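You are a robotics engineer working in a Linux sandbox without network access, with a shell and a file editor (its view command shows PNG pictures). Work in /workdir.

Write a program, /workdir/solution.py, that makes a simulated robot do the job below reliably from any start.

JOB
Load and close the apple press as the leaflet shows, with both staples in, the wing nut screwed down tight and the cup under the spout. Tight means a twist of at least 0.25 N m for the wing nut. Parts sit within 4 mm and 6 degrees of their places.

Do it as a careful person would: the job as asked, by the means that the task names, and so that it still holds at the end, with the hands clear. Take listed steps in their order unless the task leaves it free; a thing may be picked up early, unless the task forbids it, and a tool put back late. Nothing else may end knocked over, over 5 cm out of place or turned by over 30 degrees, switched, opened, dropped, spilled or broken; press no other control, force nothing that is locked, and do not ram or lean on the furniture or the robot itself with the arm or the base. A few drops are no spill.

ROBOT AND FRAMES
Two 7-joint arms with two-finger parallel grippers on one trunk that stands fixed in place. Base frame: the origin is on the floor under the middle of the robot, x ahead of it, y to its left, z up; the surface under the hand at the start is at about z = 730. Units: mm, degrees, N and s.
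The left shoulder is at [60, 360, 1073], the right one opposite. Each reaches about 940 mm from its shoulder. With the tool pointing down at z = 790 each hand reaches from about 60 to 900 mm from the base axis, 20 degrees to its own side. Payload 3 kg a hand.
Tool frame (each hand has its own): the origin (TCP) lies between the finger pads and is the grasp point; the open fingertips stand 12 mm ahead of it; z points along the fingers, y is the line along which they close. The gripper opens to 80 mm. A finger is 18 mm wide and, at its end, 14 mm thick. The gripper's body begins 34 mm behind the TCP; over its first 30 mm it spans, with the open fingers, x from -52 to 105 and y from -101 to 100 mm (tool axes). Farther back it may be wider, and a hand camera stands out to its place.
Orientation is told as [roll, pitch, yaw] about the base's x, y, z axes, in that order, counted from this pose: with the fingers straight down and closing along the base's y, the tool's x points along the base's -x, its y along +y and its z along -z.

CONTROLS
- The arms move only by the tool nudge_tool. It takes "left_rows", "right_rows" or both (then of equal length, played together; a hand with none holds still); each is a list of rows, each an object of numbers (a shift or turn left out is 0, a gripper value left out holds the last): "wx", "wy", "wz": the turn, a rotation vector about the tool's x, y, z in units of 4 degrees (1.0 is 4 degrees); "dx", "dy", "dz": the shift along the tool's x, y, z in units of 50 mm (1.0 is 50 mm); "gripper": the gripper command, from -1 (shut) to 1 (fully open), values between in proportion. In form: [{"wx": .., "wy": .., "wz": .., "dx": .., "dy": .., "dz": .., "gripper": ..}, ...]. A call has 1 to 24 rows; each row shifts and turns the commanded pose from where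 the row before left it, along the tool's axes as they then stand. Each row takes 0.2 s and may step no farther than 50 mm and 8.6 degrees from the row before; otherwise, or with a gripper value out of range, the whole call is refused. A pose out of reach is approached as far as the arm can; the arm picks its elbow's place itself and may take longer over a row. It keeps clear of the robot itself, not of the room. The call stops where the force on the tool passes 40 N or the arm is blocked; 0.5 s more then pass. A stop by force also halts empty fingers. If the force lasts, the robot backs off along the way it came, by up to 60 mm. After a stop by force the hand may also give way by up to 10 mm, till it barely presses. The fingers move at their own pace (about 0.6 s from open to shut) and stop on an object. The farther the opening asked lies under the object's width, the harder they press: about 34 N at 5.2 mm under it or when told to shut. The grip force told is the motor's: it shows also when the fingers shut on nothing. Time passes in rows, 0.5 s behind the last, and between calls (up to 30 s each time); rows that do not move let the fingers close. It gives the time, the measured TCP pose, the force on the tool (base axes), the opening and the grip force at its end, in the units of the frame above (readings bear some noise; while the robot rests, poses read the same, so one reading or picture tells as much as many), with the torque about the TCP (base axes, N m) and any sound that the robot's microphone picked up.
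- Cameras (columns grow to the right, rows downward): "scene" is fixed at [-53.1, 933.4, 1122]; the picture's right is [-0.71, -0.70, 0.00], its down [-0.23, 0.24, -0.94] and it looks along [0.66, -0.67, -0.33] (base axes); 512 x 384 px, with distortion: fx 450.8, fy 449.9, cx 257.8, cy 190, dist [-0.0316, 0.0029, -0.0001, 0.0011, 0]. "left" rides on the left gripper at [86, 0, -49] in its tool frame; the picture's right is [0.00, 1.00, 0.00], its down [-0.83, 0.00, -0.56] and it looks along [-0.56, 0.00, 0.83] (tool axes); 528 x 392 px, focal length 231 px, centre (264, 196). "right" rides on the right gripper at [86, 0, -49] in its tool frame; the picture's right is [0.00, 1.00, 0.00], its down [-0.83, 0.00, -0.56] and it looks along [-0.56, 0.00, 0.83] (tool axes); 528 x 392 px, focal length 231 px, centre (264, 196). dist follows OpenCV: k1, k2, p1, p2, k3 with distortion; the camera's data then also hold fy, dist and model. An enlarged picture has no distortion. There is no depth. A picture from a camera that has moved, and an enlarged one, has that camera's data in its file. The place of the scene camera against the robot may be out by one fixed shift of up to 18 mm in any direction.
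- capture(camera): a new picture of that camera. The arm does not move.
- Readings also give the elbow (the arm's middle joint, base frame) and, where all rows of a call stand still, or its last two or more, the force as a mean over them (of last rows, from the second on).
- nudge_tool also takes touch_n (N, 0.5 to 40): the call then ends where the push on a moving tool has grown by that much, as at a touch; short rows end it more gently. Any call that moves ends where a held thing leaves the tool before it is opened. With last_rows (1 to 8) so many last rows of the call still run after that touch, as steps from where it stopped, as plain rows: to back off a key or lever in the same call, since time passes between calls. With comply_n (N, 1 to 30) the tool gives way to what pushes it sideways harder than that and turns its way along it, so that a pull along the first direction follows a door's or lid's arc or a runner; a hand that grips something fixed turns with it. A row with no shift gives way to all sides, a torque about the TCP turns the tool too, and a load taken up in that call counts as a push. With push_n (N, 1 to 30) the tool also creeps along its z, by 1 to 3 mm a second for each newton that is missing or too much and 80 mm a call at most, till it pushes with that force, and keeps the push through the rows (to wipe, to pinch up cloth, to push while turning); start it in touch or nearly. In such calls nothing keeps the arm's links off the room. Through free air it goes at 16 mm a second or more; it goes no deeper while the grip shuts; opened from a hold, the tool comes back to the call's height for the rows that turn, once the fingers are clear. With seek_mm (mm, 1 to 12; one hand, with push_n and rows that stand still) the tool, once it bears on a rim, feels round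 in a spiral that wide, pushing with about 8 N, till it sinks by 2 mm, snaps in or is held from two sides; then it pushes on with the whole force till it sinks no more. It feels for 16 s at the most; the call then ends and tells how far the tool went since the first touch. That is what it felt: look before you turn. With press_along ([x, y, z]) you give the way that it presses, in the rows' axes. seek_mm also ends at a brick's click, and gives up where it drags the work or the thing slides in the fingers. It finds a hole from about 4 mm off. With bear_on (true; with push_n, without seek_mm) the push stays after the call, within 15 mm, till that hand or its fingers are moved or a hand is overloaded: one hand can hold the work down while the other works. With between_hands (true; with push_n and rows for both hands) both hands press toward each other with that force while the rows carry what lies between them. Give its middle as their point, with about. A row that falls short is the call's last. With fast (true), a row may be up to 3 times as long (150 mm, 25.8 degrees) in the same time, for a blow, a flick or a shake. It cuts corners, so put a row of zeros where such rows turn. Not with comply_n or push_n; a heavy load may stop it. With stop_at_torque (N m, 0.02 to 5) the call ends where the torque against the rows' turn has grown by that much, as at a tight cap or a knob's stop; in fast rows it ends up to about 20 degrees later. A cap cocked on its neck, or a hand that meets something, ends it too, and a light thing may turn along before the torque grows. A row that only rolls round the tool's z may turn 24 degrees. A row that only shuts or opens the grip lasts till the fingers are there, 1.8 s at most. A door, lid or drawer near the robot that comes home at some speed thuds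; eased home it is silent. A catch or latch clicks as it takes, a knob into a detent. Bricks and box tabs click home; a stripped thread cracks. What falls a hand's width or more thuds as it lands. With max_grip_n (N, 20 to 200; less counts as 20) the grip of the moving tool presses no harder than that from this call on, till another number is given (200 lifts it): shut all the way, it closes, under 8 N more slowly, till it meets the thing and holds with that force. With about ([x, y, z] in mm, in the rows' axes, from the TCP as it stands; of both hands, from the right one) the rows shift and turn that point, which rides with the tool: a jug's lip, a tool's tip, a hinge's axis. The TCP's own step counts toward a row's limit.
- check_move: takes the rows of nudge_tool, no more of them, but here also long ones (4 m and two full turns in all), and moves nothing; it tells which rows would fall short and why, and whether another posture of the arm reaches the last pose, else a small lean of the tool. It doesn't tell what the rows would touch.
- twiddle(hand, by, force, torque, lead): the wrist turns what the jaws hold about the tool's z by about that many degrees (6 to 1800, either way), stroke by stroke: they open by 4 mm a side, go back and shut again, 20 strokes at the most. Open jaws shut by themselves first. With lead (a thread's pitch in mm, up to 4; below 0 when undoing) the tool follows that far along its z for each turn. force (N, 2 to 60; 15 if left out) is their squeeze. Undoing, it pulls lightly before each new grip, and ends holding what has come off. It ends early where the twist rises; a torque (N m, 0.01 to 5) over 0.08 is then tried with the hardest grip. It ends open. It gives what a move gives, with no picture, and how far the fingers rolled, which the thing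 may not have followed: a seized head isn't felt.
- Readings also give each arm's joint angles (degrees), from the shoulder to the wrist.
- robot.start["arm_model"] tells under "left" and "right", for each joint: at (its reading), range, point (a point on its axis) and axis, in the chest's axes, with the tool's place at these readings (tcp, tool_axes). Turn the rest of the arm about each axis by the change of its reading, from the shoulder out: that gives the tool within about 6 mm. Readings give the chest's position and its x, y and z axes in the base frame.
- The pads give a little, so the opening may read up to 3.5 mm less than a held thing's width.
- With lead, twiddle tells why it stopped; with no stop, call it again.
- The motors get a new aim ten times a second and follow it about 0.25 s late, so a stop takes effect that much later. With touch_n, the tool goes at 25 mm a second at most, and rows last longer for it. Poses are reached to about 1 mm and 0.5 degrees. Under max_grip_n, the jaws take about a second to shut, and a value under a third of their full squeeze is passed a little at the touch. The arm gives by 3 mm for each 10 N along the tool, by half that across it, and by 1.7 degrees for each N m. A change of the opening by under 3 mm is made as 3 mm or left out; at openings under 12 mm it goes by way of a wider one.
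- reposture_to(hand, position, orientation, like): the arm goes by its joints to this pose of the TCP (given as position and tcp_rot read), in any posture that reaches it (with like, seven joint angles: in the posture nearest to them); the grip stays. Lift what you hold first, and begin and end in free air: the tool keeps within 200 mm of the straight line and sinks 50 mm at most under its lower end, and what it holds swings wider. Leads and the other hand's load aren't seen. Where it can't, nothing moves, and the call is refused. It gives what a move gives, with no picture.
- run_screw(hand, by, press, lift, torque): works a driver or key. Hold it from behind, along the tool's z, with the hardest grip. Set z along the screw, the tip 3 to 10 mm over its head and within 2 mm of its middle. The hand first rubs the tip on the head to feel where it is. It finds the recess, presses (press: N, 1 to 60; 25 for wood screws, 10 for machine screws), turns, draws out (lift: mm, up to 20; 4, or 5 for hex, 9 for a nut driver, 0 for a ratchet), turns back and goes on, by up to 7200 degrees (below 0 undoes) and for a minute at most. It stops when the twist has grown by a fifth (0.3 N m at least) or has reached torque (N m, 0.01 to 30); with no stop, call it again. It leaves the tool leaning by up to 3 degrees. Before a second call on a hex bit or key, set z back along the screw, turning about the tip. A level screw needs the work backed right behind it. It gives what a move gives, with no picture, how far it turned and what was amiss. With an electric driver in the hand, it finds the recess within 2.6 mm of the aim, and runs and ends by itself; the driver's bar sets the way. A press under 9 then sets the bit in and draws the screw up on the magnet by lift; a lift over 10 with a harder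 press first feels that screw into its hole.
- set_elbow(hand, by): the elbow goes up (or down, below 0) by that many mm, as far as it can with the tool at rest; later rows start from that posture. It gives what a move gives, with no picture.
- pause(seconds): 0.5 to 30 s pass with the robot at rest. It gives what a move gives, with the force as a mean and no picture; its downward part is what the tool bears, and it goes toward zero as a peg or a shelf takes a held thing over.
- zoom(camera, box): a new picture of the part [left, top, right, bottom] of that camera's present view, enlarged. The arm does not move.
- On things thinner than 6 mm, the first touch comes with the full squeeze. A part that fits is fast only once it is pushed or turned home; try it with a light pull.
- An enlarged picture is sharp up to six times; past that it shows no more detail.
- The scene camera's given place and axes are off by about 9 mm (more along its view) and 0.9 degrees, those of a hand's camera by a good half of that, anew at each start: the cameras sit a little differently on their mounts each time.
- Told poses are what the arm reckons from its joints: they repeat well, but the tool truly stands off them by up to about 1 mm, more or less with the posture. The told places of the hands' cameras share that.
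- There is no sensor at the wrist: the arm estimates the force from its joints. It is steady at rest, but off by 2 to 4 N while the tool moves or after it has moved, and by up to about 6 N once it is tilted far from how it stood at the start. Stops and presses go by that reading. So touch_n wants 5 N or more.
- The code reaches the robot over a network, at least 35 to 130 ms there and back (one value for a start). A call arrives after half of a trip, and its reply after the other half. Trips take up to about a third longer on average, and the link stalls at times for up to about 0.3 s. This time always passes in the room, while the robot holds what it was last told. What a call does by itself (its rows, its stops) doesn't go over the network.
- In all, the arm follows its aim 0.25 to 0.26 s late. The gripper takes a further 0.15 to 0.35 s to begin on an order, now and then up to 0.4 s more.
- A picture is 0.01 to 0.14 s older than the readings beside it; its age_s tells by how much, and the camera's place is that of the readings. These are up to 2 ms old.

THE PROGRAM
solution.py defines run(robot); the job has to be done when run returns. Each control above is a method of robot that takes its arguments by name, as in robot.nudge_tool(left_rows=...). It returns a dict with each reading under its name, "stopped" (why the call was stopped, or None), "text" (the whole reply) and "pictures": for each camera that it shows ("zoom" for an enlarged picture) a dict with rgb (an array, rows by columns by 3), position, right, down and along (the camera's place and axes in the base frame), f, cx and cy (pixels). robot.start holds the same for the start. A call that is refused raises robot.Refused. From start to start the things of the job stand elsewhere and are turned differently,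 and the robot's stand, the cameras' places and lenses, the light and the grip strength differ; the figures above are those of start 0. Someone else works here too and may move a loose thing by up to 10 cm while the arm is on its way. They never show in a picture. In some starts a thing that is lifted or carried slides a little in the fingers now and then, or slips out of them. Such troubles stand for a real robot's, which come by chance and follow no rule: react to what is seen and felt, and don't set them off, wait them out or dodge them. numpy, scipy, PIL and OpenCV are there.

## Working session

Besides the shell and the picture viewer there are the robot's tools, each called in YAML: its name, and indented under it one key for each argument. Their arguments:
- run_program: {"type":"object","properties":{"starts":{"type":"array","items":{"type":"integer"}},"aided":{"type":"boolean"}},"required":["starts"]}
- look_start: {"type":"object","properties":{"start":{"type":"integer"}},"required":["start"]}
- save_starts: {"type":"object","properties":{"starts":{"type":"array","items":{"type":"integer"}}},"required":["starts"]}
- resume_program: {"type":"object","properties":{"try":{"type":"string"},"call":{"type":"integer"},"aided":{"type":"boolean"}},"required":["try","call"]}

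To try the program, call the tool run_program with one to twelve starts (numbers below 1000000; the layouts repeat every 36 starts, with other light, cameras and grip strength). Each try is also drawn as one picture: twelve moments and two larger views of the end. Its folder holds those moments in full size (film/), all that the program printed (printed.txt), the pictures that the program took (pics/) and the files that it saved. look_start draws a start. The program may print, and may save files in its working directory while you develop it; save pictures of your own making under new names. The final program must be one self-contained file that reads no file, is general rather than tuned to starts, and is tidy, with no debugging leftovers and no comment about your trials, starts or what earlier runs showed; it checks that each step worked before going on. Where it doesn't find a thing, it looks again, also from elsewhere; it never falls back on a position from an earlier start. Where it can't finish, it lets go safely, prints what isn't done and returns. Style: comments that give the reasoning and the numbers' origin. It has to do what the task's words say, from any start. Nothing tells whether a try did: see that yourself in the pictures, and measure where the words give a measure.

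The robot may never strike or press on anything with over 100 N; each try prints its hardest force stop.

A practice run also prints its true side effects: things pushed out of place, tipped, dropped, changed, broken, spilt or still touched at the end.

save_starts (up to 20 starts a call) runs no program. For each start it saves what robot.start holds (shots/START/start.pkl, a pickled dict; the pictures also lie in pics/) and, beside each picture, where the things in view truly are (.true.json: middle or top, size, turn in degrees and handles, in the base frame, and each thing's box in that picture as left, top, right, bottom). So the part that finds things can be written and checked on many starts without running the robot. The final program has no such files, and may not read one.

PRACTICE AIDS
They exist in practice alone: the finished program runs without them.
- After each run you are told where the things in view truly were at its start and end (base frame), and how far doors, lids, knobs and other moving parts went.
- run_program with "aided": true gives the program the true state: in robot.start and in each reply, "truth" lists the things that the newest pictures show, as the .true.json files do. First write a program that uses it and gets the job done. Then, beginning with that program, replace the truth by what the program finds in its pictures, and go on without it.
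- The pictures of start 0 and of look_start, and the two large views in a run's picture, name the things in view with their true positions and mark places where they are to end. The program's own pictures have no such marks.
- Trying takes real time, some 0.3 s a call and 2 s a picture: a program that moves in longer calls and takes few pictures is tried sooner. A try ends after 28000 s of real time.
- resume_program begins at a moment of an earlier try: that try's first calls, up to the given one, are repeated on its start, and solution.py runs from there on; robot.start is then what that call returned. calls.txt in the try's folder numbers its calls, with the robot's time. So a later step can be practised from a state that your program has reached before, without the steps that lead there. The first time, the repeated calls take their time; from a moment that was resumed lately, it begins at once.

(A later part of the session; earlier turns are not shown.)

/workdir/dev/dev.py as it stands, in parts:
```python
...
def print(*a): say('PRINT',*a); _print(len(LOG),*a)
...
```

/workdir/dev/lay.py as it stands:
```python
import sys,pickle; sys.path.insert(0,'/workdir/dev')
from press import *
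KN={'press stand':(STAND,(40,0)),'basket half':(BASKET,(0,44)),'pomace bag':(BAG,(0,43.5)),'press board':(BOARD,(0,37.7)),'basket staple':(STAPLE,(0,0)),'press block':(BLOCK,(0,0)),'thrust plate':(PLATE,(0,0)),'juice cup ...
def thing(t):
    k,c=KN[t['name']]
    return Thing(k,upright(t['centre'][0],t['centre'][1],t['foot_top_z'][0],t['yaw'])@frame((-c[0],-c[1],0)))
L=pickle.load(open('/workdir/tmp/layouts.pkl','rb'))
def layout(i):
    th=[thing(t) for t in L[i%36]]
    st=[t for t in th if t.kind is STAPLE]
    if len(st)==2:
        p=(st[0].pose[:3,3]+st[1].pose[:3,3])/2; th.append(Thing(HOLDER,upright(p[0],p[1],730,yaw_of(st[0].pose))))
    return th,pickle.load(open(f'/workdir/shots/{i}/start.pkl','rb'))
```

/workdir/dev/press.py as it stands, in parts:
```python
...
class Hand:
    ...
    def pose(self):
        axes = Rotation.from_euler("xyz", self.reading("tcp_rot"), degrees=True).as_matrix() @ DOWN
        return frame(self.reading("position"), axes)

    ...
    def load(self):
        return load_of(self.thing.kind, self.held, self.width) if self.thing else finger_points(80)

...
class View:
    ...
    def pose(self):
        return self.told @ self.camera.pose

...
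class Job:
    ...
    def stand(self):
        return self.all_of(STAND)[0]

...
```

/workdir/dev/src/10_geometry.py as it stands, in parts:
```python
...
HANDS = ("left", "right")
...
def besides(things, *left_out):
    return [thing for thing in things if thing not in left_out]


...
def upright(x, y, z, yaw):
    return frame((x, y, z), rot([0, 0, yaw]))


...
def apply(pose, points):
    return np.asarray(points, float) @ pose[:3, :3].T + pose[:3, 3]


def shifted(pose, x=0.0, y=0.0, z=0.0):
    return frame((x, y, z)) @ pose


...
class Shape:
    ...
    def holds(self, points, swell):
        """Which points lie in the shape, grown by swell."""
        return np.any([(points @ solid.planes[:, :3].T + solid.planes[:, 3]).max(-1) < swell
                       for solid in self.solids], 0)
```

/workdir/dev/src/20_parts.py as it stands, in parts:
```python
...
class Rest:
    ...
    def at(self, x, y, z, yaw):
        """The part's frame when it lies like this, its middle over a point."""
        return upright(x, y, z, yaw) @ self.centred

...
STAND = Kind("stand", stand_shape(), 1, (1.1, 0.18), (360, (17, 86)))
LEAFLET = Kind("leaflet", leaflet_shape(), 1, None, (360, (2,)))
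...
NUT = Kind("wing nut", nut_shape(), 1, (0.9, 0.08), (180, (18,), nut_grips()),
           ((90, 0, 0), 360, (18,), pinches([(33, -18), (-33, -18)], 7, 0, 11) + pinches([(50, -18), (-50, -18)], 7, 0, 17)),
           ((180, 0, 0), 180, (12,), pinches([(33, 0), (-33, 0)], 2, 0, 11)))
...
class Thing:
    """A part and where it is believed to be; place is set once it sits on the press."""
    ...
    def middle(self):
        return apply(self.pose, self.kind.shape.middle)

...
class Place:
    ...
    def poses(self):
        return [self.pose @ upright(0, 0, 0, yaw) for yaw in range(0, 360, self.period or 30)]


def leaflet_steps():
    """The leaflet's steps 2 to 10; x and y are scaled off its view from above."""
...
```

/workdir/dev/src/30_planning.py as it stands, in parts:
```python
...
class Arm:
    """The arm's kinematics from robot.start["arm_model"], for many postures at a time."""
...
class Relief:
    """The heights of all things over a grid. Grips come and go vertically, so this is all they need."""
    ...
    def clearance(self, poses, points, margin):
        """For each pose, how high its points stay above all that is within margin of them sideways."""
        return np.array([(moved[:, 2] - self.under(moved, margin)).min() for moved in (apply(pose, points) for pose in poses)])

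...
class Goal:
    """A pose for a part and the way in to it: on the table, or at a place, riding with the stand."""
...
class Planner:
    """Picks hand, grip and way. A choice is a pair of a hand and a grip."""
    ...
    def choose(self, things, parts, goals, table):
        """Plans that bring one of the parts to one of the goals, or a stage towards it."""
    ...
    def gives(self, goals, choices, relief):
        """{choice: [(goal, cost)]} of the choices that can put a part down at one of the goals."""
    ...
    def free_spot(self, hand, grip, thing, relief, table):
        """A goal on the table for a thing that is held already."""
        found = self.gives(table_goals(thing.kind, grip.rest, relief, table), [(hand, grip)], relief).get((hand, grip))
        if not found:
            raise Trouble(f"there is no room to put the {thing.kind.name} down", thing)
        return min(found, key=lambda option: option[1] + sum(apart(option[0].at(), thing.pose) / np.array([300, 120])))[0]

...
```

```bash
cd /workdir; export OMP_NUM_THREADS=1 OPENBLAS_NUM_THREADS=1
cat > tmp/p1.py <<'E'
import sys,time; sys.path.insert(0,'/workdir/dev')
from lay import *
def world(i):
    th,start=layout(i)
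    m=np.array([t.middle()[1] for t in th]); c=round((m.min()+m.max())/100)*50
    table=np.array([[190,c-660],[1030,c-660],[1030,c+660],[190,c+660.]])
    for y in (c-300,c-250,c-350,c-200,c+300):
        lf=Thing(LEAFLET,upright(910,y,730,-89))
        if not any(LEAFLET.shape.holds(apply(inv(lf.pose)@t.pose,t.kind.points),8).any() for t in th): th.append(lf); break
    return th,start,table
def advance(pl,th,cand,todo,stand,table,out):
    kind=todo[0].kind
    goals=[Goal(p,pc,stand) for pc in todo for p in pc.poses()]
    plans=pl.choose(th,cand,goals,table)
    if plans:
        p=min(plans,key=lambda p:p.cost); t,g=p.thing,p.goal
        s=f"{kind.name[:3]}:{p.hand[0]}{p.grip.lean}{'' if p.grip.exact else '~'}/{p.cost:.0f}"
        if isinstance(g,Meeting):
            s+=f"@{g.at()[2,3]-730:.0f}>{g.hand[0]}{g.grip.lean}"; t.pose=g.at()
            g=g.onward or pl.free_spot(g.hand,g.grip,t,Relief(besides(th,t)),table)
        out.append(s+('' if g.place else '>T'))
    else:
        t=cand[0];g=goals[0]; rel=Relief(th)
        takes=pl.takes([t.pose],t.rest.choices,rel)[0]; gives=pl.gives(goals,kind.upright.choices,rel)
        mt=min([c for o,c in takes.values()],default=99); mg=min([c for v in gives.values() for _,c in v],default=99)
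        out.append(f"{kind.name[:4].upper()}[take {mt:.1f} give {mg:.1f}]")
    t.pose=shifted(g.at(),z=-12*(kind is NUT and g.place is not None));t.place=g.place
    if g.place: todo.remove(g.place)
    else: t.detours+=1
    return t
if __name__=='__main__':
  for i in map(int,sys.argv[1:]):
    t0=time.time()
    th,start,table=world(i); pl=Planner({h:Arm(start,h) for h in HANDS}); stand=[t for t in th if t.kind is STAND][0]
    out=[]
    for step in leaflet_steps():
        todo=list(step)
        while todo:
            cand=[t for t in th if t.kind is todo[0].kind and t.place is None]
            if not cand: break
            advance(pl,th,cand,todo,stand,table,out)
    print(i,len(th),round(time.time()-t0),' '.join(out),flush=True)
E
cat > tmp/p3.py <<'E'
import sys,time; sys.path.insert(0,'/workdir/dev'); sys.path.insert(0,'/workdir/tmp')
from p1 import *
for i in map(int,sys.argv[1:]):
    rng=np.random.default_rng(i)
    th,start,table=world(i); pl=Planner({h:Arm(start,h) for h in HANDS}); stand=[t for t in th if t.kind is STAND][0]
    for k,step in enumerate(leaflet_steps()):
        kind=step[0].kind; cand=[t for t in th if t.kind is kind and t.place is None]
        for r,rest in enumerate(kind.rests[1:],1):
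            if not rest.choices or k==5 or not cand: continue
            t=cand[0]; keep=t.pose; t0=time.time()
            for _ in range(200):
                t.pose=rest.at(*(apply(keep,kind.shape.middle)[:2]+rng.normal(size=2)*45),730,rng.uniform(0,360))
                if Relief([o for o in th if o is not t and norm(o.middle()-t.middle())<350]).clearance([t.pose],kind.points,4)[0]>-1: break
            out=[]; todo=[step[0]]; at=np.round(t.middle()[:2])
            while todo and len(out)<5: advance(pl,th,[t],todo,stand,table,out)
            print(i,kind.name,r,at,round(time.time()-t0),' '.join(out),flush=True)
            t.pose,t.place,t.detours=keep,None,0
        for t,pc in zip(cand,step): t.pose,t.place=stand.pose@pc.pose,pc
E
(timeout 500 python3 tmp/p3.py 0 1 2 > tmp/o1.txt 2>&1 &); timeout 500 python3 tmp/p3.py 3 4 5 > tmp/o2.txt 2>&1; sleep 15; cat tmp/o1.txt tmp/o2.txt
```

```text
0 bag 1 [862. 451.] 2 bag:l0/4@226>r-25
0 bag 2 [861. 433.] 2 bag:l-20/5@292>r-25
0 basket half 1 [452. 434.] 4 bas:l0~/5@441>r52
0 basket half 3 [336. 364.] 8 bas:r0/5@281>l52
0 staple 1 [553. 651.] 3 STAP[take 99.0 give 0.0]
0 board 1 [ 603. -171.] 3 boa:r0~/6@248>l35
0 block 1 [545. -85.] 3 blo:r0/4@181>l-35
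0 wing nut 1 [ 708. -405.] 3 win:r-20/2@154>l0
0 wing nut 2 [ 688. -371.] 4 win:r20/4@368>l0
0 cup 1 [327. 631.] 4 cup:l-20/4@265>r-21
0 cup 2 [323. 643.] 6 cup:l20/4@383>r-28
1 bag 1 [753. 561.] 1 bag:l0/4@126>r25
1 bag 2 [714. 550.] 1 bag:l0/3@186>r-25
1 basket half 1 [371. 511.] 3 bas:l0~/5@341>r52
1 basket half 3 [325. 502.] 5 bas:l-25/6@173>r52
1 staple 1 [671. 866.] 2 STAP[take 99.0 give 0.0]
1 board 1 [676.  -7.] 1 boa:r0~/6@148>l35
1 block 1 [325. -45.] 2 blo:r0/4@164>l-35
1 wing nut 1 [ 724. -144.] 2 win:r20/2@182>l0
1 wing nut 2 [ 751. -137.] 3 WING[take 99.0 give 0.0]
1 cup 1 [309. 761.] 2 cup:l0/3@158>r-21
1 cup 2 [346. 697.] 5 cup:l0/4@283>r-28
2 bag 1 [795. 376.] 1 bag:l-20/4@129>r25
2 bag 2 [772. 435.] 2 bag:l0/3@186>r-25
2 basket half 1 [410. 642.] 3 bas:l0~/5@174>r52
2 basket half 3 [421. 563.] 5 bas:l25/4@233>r52
2 staple 1 [628. 623.] 1 sta:l0/3@147>r0
2 board 1 [ 664. -105.] 2 boa:r0~/6@248>l35
2 block 1 [306. 215.] 2 blo:r0/4@181>l-35
2 wing nut 1 [ 746. -270.] 2 win:r-20/2@154>l0
2 wing nut 2 [ 731. -330.] 3 win:r0/4@172>l0
2 cup 1 [356. 275.] 2 cup:r0/4@258>l-21
2 cup 2 [228. 337.] 5 cup:r-20/5@280>l-28
3 bag 1 [850. 272.] 2 bag:l-20/4@137>r-25
3 bag 2 [785. 282.] 2 bag:l0/3@196>r25
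3 basket half 1 [396. 509.] 3 bas:l0~/4@165>r45
3 basket half 3 [391. 561.] 7 bas:l0/4@245>r52
3 staple 1 [747. 669.] 1 sta:l20/5@155>r-15
3 board 1 [635. -74.] 2 boa:r0~/6@250>l45
3 block 1 [373. -75.] 3 blo:l0/3@164>r-35
3 wing nut 1 [ 729. -283.] 3 win:r20/3@182>l0
3 wing nut 2 [ 795. -266.] 5 WING[take 99.0 give 0.0]
3 cup 1 [463. 832.] 4 cup:l0/4@358>r-21
3 cup 2 [515. 798.] 6 cup:l40/5@376>r-21
4 bag 1 [817. 293.] 1 bag:l0/4@325>r-15
4 bag 2 [876. 227.] 2 bag:l-20/4@258>r-15
4 basket half 1 [447. 346.] 3 bas:r0~/4@256>l52
4 basket half 3 [486. 350.] 7 bas:l0/5@315>r52
4 staple 1 [744. 462.] 1 sta:l0/2@247>r0
4 board 1 [571. -55.] 4 BOAR[take 99.0 give 0.0]
4 block 1 [472. -89.] 2 blo:l0/4@280>r-20
4 wing nut 1 [ 667. -507.] 2 win:r20/3@366>l0
4 wing nut 2 [ 543. -556.] 3 win:r40/4@366>l0
4 cup 1 [404. 563.] 7 cup:l0/8>T cup:r0/5@358>l-21
4 cup 2 [362. 572.] 13 cup:l20/9>T cup:r0/6@382>l-21
5 bag 1 [802. 460.] 2 bag:l0/6@230>r45
5 bag 2 [857. 571.] 6 bag:l-20/7>T bag:r0/3@189>l-25
5 basket half 1 [315. 632.] 3 bas:l0~/6@139>r45
5 basket half 3 [413. 679.] 6 bas:l0/6@243>r45
5 staple 1 [535. 837.] 3 STAP[take 99.0 give 0.1]
5 board 1 [661.  49.] 2 boa:r0~/6@261>l35
5 block 1 [484.  28.] 2 blo:r0/3@164>l-35
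5 wing nut 1 [ 790. -258.] 2 win:r20/4@182>l0
5 wing nut 2 [ 755. -272.] 3 win:r20/4@262>l0
5 cup 1 [540. 913.] 2 cup:l0/3@158>r-21
5 cup 2 [500. 872.] 6 cup:l0/4@284>r-28
```

```bash
cd /workdir; export OMP_NUM_THREADS=1 OPENBLAS_NUM_THREADS=1; cat tmp/sl.py; timeout 500 python3 tmp/sl.py 2>&1 | tail -40
```

```text
import sys,pickle,glob; sys.path.insert(0,'/workdir/dev')
from logs import *
for f in sorted(glob.glob('/workdir/runs/%s*/log.pkl'%sys.argv[1])):
    LOG=pickle.load(open(f,'rb'))[0]
    print(f.split('/')[-2],len(LOG))
    for i,(tool,a,r) in enumerate(LOG):
        if 'left the tool' in (r.get('stopped') or ''):
            h='left' if 'left_rows' in a else 'right'
            prev=LOG[i-1][2]
            # last grip
            j=i
            while not (LOG[j][0]=='nudge_tool' and any('gripper' in x for x in LOG[j][1].get(h+'_rows',[]))): j-=1
            g=LOG[j][2]
            print('  ',i+1,r['stopped'][:18],'grip at',f1(g[h+'_position'],0),'w',g[h+'_grip_width'],'t',g['time_s'],'-> slip at',f1(r[h+'_position'],0),'w',r[h+'_grip_width'],'F',r[h+'_grip_force'],'t',r['time_s'],[l for l in r['text'].split('\n') if 'heard' in l])
Traceback (most recent call last):
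  File "/workdir/tmp/sl.py", line 3, in <module>
    for f in sorted(glob.glob('/workdir/runs/%s*/log.pkl'%sys.argv[1])):
                                                          ~~~~~~~~^^^
IndexError: list index out of range
```

```bash
cd /workdir; export OMP_NUM_THREADS=1 OPENBLAS_NUM_THREADS=1; timeout 500 python3 tmp/sl.py 01[89] 2>&1 | cut -c1-220
```

```text
018_start40 51
   49 stopped in row 4 ( grip at [858.0, 518.0, 790.0] w 55.7 t 102.2 -> slip at [859.0, 518.0, 831.0] w 0.0 F 31.5 t 103.7 []
018_start41 415
018_start42 129
   127 stopped in row 3 ( grip at [452.0, 488.0, 816.0] w 9.6 t 201.2 -> slip at [452.0, 489.0, 908.0] w 0.0 F 19.6 t 203.8 []
018_start43 108
018_start44 358
   356 stopped in row 3 ( grip at [511.0, -11.0, 748.0] w 24.0 t 494.6 -> slip at [512.0, -10.0, 866.0] w 0.0 F 17.9 t 497.3 []
018_start45 245
018_start47 457
018_start48 321
019_start39 998
   60 stopped in row 6 ( grip at [795.0, 461.0, 790.0] w 56.0 t 118.1 -> slip at [772.0, 437.0, 894.0] w 0.0 F 21.3 t 121.5 []
   182 stopped in row 6 ( grip at [614.0, 434.0, 816.0] w 9.5 t 306.1 -> slip at [602.0, 415.0, 921.0] w 0.0 F 21.0 t 309.3 []
   303 stopped in row 19  grip at [614.0, 648.0, 787.0] w 22.1 t 487.9 -> slip at [576.0, 371.0, 896.0] w 0.0 F 13.1 t 493.7 []
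019_start41 1802
   483 stopped in row 4 ( grip at [550.0, 15.0, 748.0] w 24.1 t 745.0 -> slip at [551.0, 15.0, 788.0] w 0.0 F 23.7 t 746.6 []
   629 stopped in row 4 ( grip at [656.0, -150.0, 752.0] w 33.8 t 959.3 -> slip at [656.0, -150.0, 792.0] w 0.0 F 23.5 t 961.0 []
   927 stopped in row 14  grip at [589.0, 864.0, 778.0] w 52.9 t 1409.4 -> slip at [580.0, 595.0, 883.0] w 0.0 F 24.2 t 1414.5 ['heard: thud']
019_start43 764
   84 stopped in row 5 ( grip at [810.0, 608.0, 790.0] w 55.1 t 156.8 -> slip at [809.0, 606.0, 893.0] w 0.0 F 33.7 t 160.4 []
   389 stopped in row 4 ( grip at [334.0, -85.0, 748.0] w 24.1 t 616.4 -> slip at [334.0, -84.0, 787.0] w 0.0 F 34.0 t 617.9 []
019_start47 945
```

```bash
cd /workdir; grep -A60 "== wing nut" runs/019_start47/dev.txt | cut -c1-170 | head -75; python3 -c "
import pickle
s=pickle.load(open('shots/0/start.pkl','rb')); print(s['arm_model']['left']['range'],s['arm_model']['right']['range'])"
```

```text
[[-164.0, 164.0], [-99.0, 99.0], [-164.0, 164.0], [6.0, 174.0], [-164.0, 164.0], [-33.0, 179.0], [-209.0, 119.0]] [[-164.0, 164.0], [-99.0, 99.0], [-164.0, 164.0], [6.0, 174.0], [-164.0, 164.0], [-33.0, 179.0], [-209.0, 119.0]]
```

```bash
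cd /workdir; for r in 39 41 43; do grep -A70 "== wing nut" runs/019_start$r/dev.txt | grep -E "==|stroke|lower|loc wing" | cut -c1-150 | head -30; done
```

```text
704 == wing nut right lean 0 roll 0 skew 0 cost 2.6 TABLE [806.0, -210.0, 745.0] grip [0.0, 0.0, 21.0] t 1088.6
713      loc wing nut 0.8 258 by [-1.6, -2.2, 0.0] 1.5 err [0.0, -1.1, 0.0] -0.5 tilt 0.0/0
716      loc wing nut 0.59 345 by [-0.1, 0.6, 0.0] 0.7 err [-0.1, -0.5, 0.0] -1.2 tilt 0.0/0
731      lower True [-0.1, -0.2, -1.0] w 36.0 F [-2.2, 0.2, -0.3]
736      loc wing nut 0.77 553 by [0.2, -2.5, 0.0] 0.7 err [-0.8, -1.5, 0.0] -0.3 tilt 0.0/0
736 == wing nut left lean 0 roll 0 skew 0 cost 0.1 place [598.0, -80.0, 745.0] grip [0.0, 0.0, 21.0] t 1144.2
745      loc wing nut 0.8 250 by [0.2, 1.9, -0.0] 0.1 err [-0.6, 0.4, -0.0] -0.2 tilt 0.0/0
748      loc wing nut 0.55 330 by [0.3, -0.7, 0.0] 0.7 err [-0.3, -0.4, -0.0] 0.6 tilt 0.0/0
765      lower True [0.3, -0.7, 2.4] w 36.0 F [0.4, -0.4, -1.6]
766      stroke False [-1.1, 0.2, 265.9] w 36.0 F [-2.7, -5.2, 4.8] T -0.11
770      loc wing nut 0.55 286 by [-2.3, -1.1, -0.0] 0.5 err [-2.5, 0.3, 1.6] 0.5 tilt 1.8/0
777      stroke False [-0.0, 1.3, 265.0] w 35.3 F [2.6, -4.3, 5.3] T -0.15
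781      loc wing nut 0.64 278 by [-0.5, -1.8, -0.0] 0.3 err [-1.5, -0.2, 1.7] 0.5 tilt 1.6/0
788      stroke False [0.2, 0.8, 263.9] w 35.3 F [1.2, -1.9, 7.1] T -0.07
792      loc wing nut 0.57 280 by [-1.8, -1.7, -0.0] 1.7 err [-2.0, -0.1, 1.6] -0.9 tilt 1.7/0
799      stroke False [0.3, 0.7, 262.1] w 35.6 F [-1.4, -1.0, 4.3] T 0.01
803      loc wing nut 0.65 279 by [-0.0, -1.9, -0.0] 1.2 err [-1.0, -0.3, 0.8] 0.3 tilt 1.5/0
810      stroke False [-0.1, -0.6, 261.2] w 35.3 F [-5.6, -0.3, 4.5] T 0.02
814      loc wing nut 0.64 278 by [-1.5, -1.8, -0.0] 1.1 err [-1.6, -0.2, 0.9] -0.2 tilt 1.8/0
819      stroke False [0.1, -0.0, 260.4] w 35.6 F [-3.0, -2.3, 7.2] T -0.02
823      loc wing nut 0.64 284 by [-0.7, -2.0, -0.0] 0.9 err [-1.7, -0.4, 1.1] 0.8 tilt 1.6/0
830      stroke False [-0.3, -0.3, 259.4] w 35.3 F [-4.7, -5.4, 3.9] T 0.08
834      loc wing nut 0.66 279 by [-1.5, -1.7, -0.0] 1.2 err [-1.6, -0.1, 1.1] 0.2 tilt 1.8/0
841      stroke False [-0.1, 0.3, 259.1] w 35.3 F [-0.4, 0.3, 4.2] T -0.06
845      loc wing nut 0.61 278 by [-0.6, -1.9, -0.0] 0.7 err [-1.8, -0.3, 1.8] 0.7 tilt 2.2/0
852      stroke False [0.0, 0.3, 257.8] w 35.3 F [1.2, -4.2, 4.4] T 0.02
856      loc wing nut 0.61 282 by [-2.1, -2.0, -0.0] 1.9 err [-2.1, -0.4, 1.5] -0.9 tilt 2.1/0
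863      stroke False [-0.1, 0.5, 256.7] w 35.6 F [-3.0, -5.0, 3.1] T -0.01
867      loc wing nut 0.64 278 by [-0.6, -1.7, -0.0] 1.3 err [-1.6, -0.1, 1.4] 0.5 tilt 1.8/0
874      stroke False [-0.1, 0.1, 255.7] w 35.3 F [-2.0, -3.4, 2.5] T -0.01
555 == wing nut right lean 0 roll 0 skew 0 cost 1.0 place [766.0, -331.0, 745.0] grip [0.0, 0.0, 21.0] t 874.6
561      loc wing nut 0.77 265 by [0.1, -0.2, 0.0] 0.1 err [-0.0, 1.6, 0.0] -0.4 tilt 0.0/0
564      loc wing nut 0.59 354 by [0.6, -0.1, 0.0] 0.2 err [0.6, 1.6, 0.0] -0.6 tilt 0.0/0
581      lower True [0.1, 0.5, -1.0] w 33.3 F [2.4, 1.0, -3.2]
583      stroke False [2.0, 1.3, 261.5] w 33.3 F [-1.0, -5.8, 3.6] T -0.07
587      loc wing nut 0.62 305 by [0.8, 0.2, 0.0] 1.1 err [-0.2, 1.9, -1.1] 0.5 tilt 2.2/0
594      stroke False [1.5, 1.0, 262.0] w 35.1 F [1.7, -3.9, 5.4] T 0.02
598      loc wing nut 0.64 309 by [-0.1, -0.0, 0.0] 0.9 err [-0.2, 1.4, 0.4] 0.1 tilt 2.1/0
606      stroke False [2.2, 1.4, 260.6] w 35.1 F [0.9, -5.6, 4.5] T -0.15
610      loc wing nut 0.58 316 by [1.6, 0.4, -0.0] 1.8 err [0.4, 1.6, -0.0] -0.9 tilt 2.1/0
618      stroke False [1.7, 1.0, 259.6] w 35.5 F [-1.8, -6.9, 5.8] T -0.02
622      loc wing nut 0.63 308 by [-0.6, 0.5, 0.0] 0.9 err [-0.6, 1.9, -0.0] 0.4 tilt 2.2/0
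630      stroke False [1.6, 1.0, 258.5] w 35.1 F [0.4, -5.6, 3.9] T -0.03
634      loc wing nut 0.6 310 by [1.5, 0.7, -0.0] 2.2 err [0.3, 2.0, -0.1] -1.3 tilt 2.3/0
641      stroke False [1.9, 0.9, 257.0] w 35.5 F [2.6, -3.4, 5.4] T -0.04
645      loc wing nut 0.62 307 by [-0.4, 0.6, -0.0] 2.1 err [-0.4, 2.0, -0.6] 0.7 tilt 2.3/0
653      stroke False [1.7, 0.7, 256.0] w 35.1 F [0.4, -5.4, 3.5] T -0.02
657      loc wing nut 0.59 312 by [1.4, 0.7, -0.0] 2.9 err [0.1, 2.1, -0.6] -1.6 tilt 2.5/0
665      stroke False [1.6, 0.8, 255.2] w 35.5 F [0.4, -4.9, 6.7] T -0.09
669      loc wing nut 0.63 310 by [-0.7, 1.0, -0.0] 2.4 err [-0.6, 2.3, -0.4] 1.5 tilt 2.4/0
677      stroke False [1.6, 0.8, 253.5] w 35.1 F [-1.2, -3.9, 4.5] T -0.01
681      loc wing nut 0.52 310 by [1.1, 0.7, -0.0] 2.6 err [-0.2, 2.1, -1.1] -0.8 tilt 2.4/0
689      stroke False [2.1, 1.2, 253.5] w 35.5 F [4.4, -1.9, 3.4] T -0.17
693      loc wing nut 0.65 307 by [-0.3, 0.8, -0.0] 1.5 err [-0.4, 2.0, -0.1] 0.7 tilt 2.2/0
701      stroke False [1.8, 1.1, 253.0] w 35.1 F [2.6, -3.5, 8.3] T -0.04
705      loc wing nut 0.56 313 by [1.6, 0.1, -0.0] 3.5 err [0.3, 1.5, 0.4] -1.8 tilt 2.8/0
710      stroke False [2.2, 1.5, 252.6] w 35.5 F [2.7, -5.5, 4.8] T -0.1
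714      loc wing nut 0.58 294 by [-0.5, 0.1, -0.0] 2.1 err [-0.3, 1.4, 1.0] 1.1 tilt 2.8/0
724      stroke True [1.0, 1.3, 252.1] w 35.1 F [0.6, 0.8, -0.5] T -0.59
726 == cup left lean -21 roll 0.0 skew 0 cost 2.5 place [309.0, 529.0, 752.0] grip [5.0, 1.0, 47.0] t 1114.3
```

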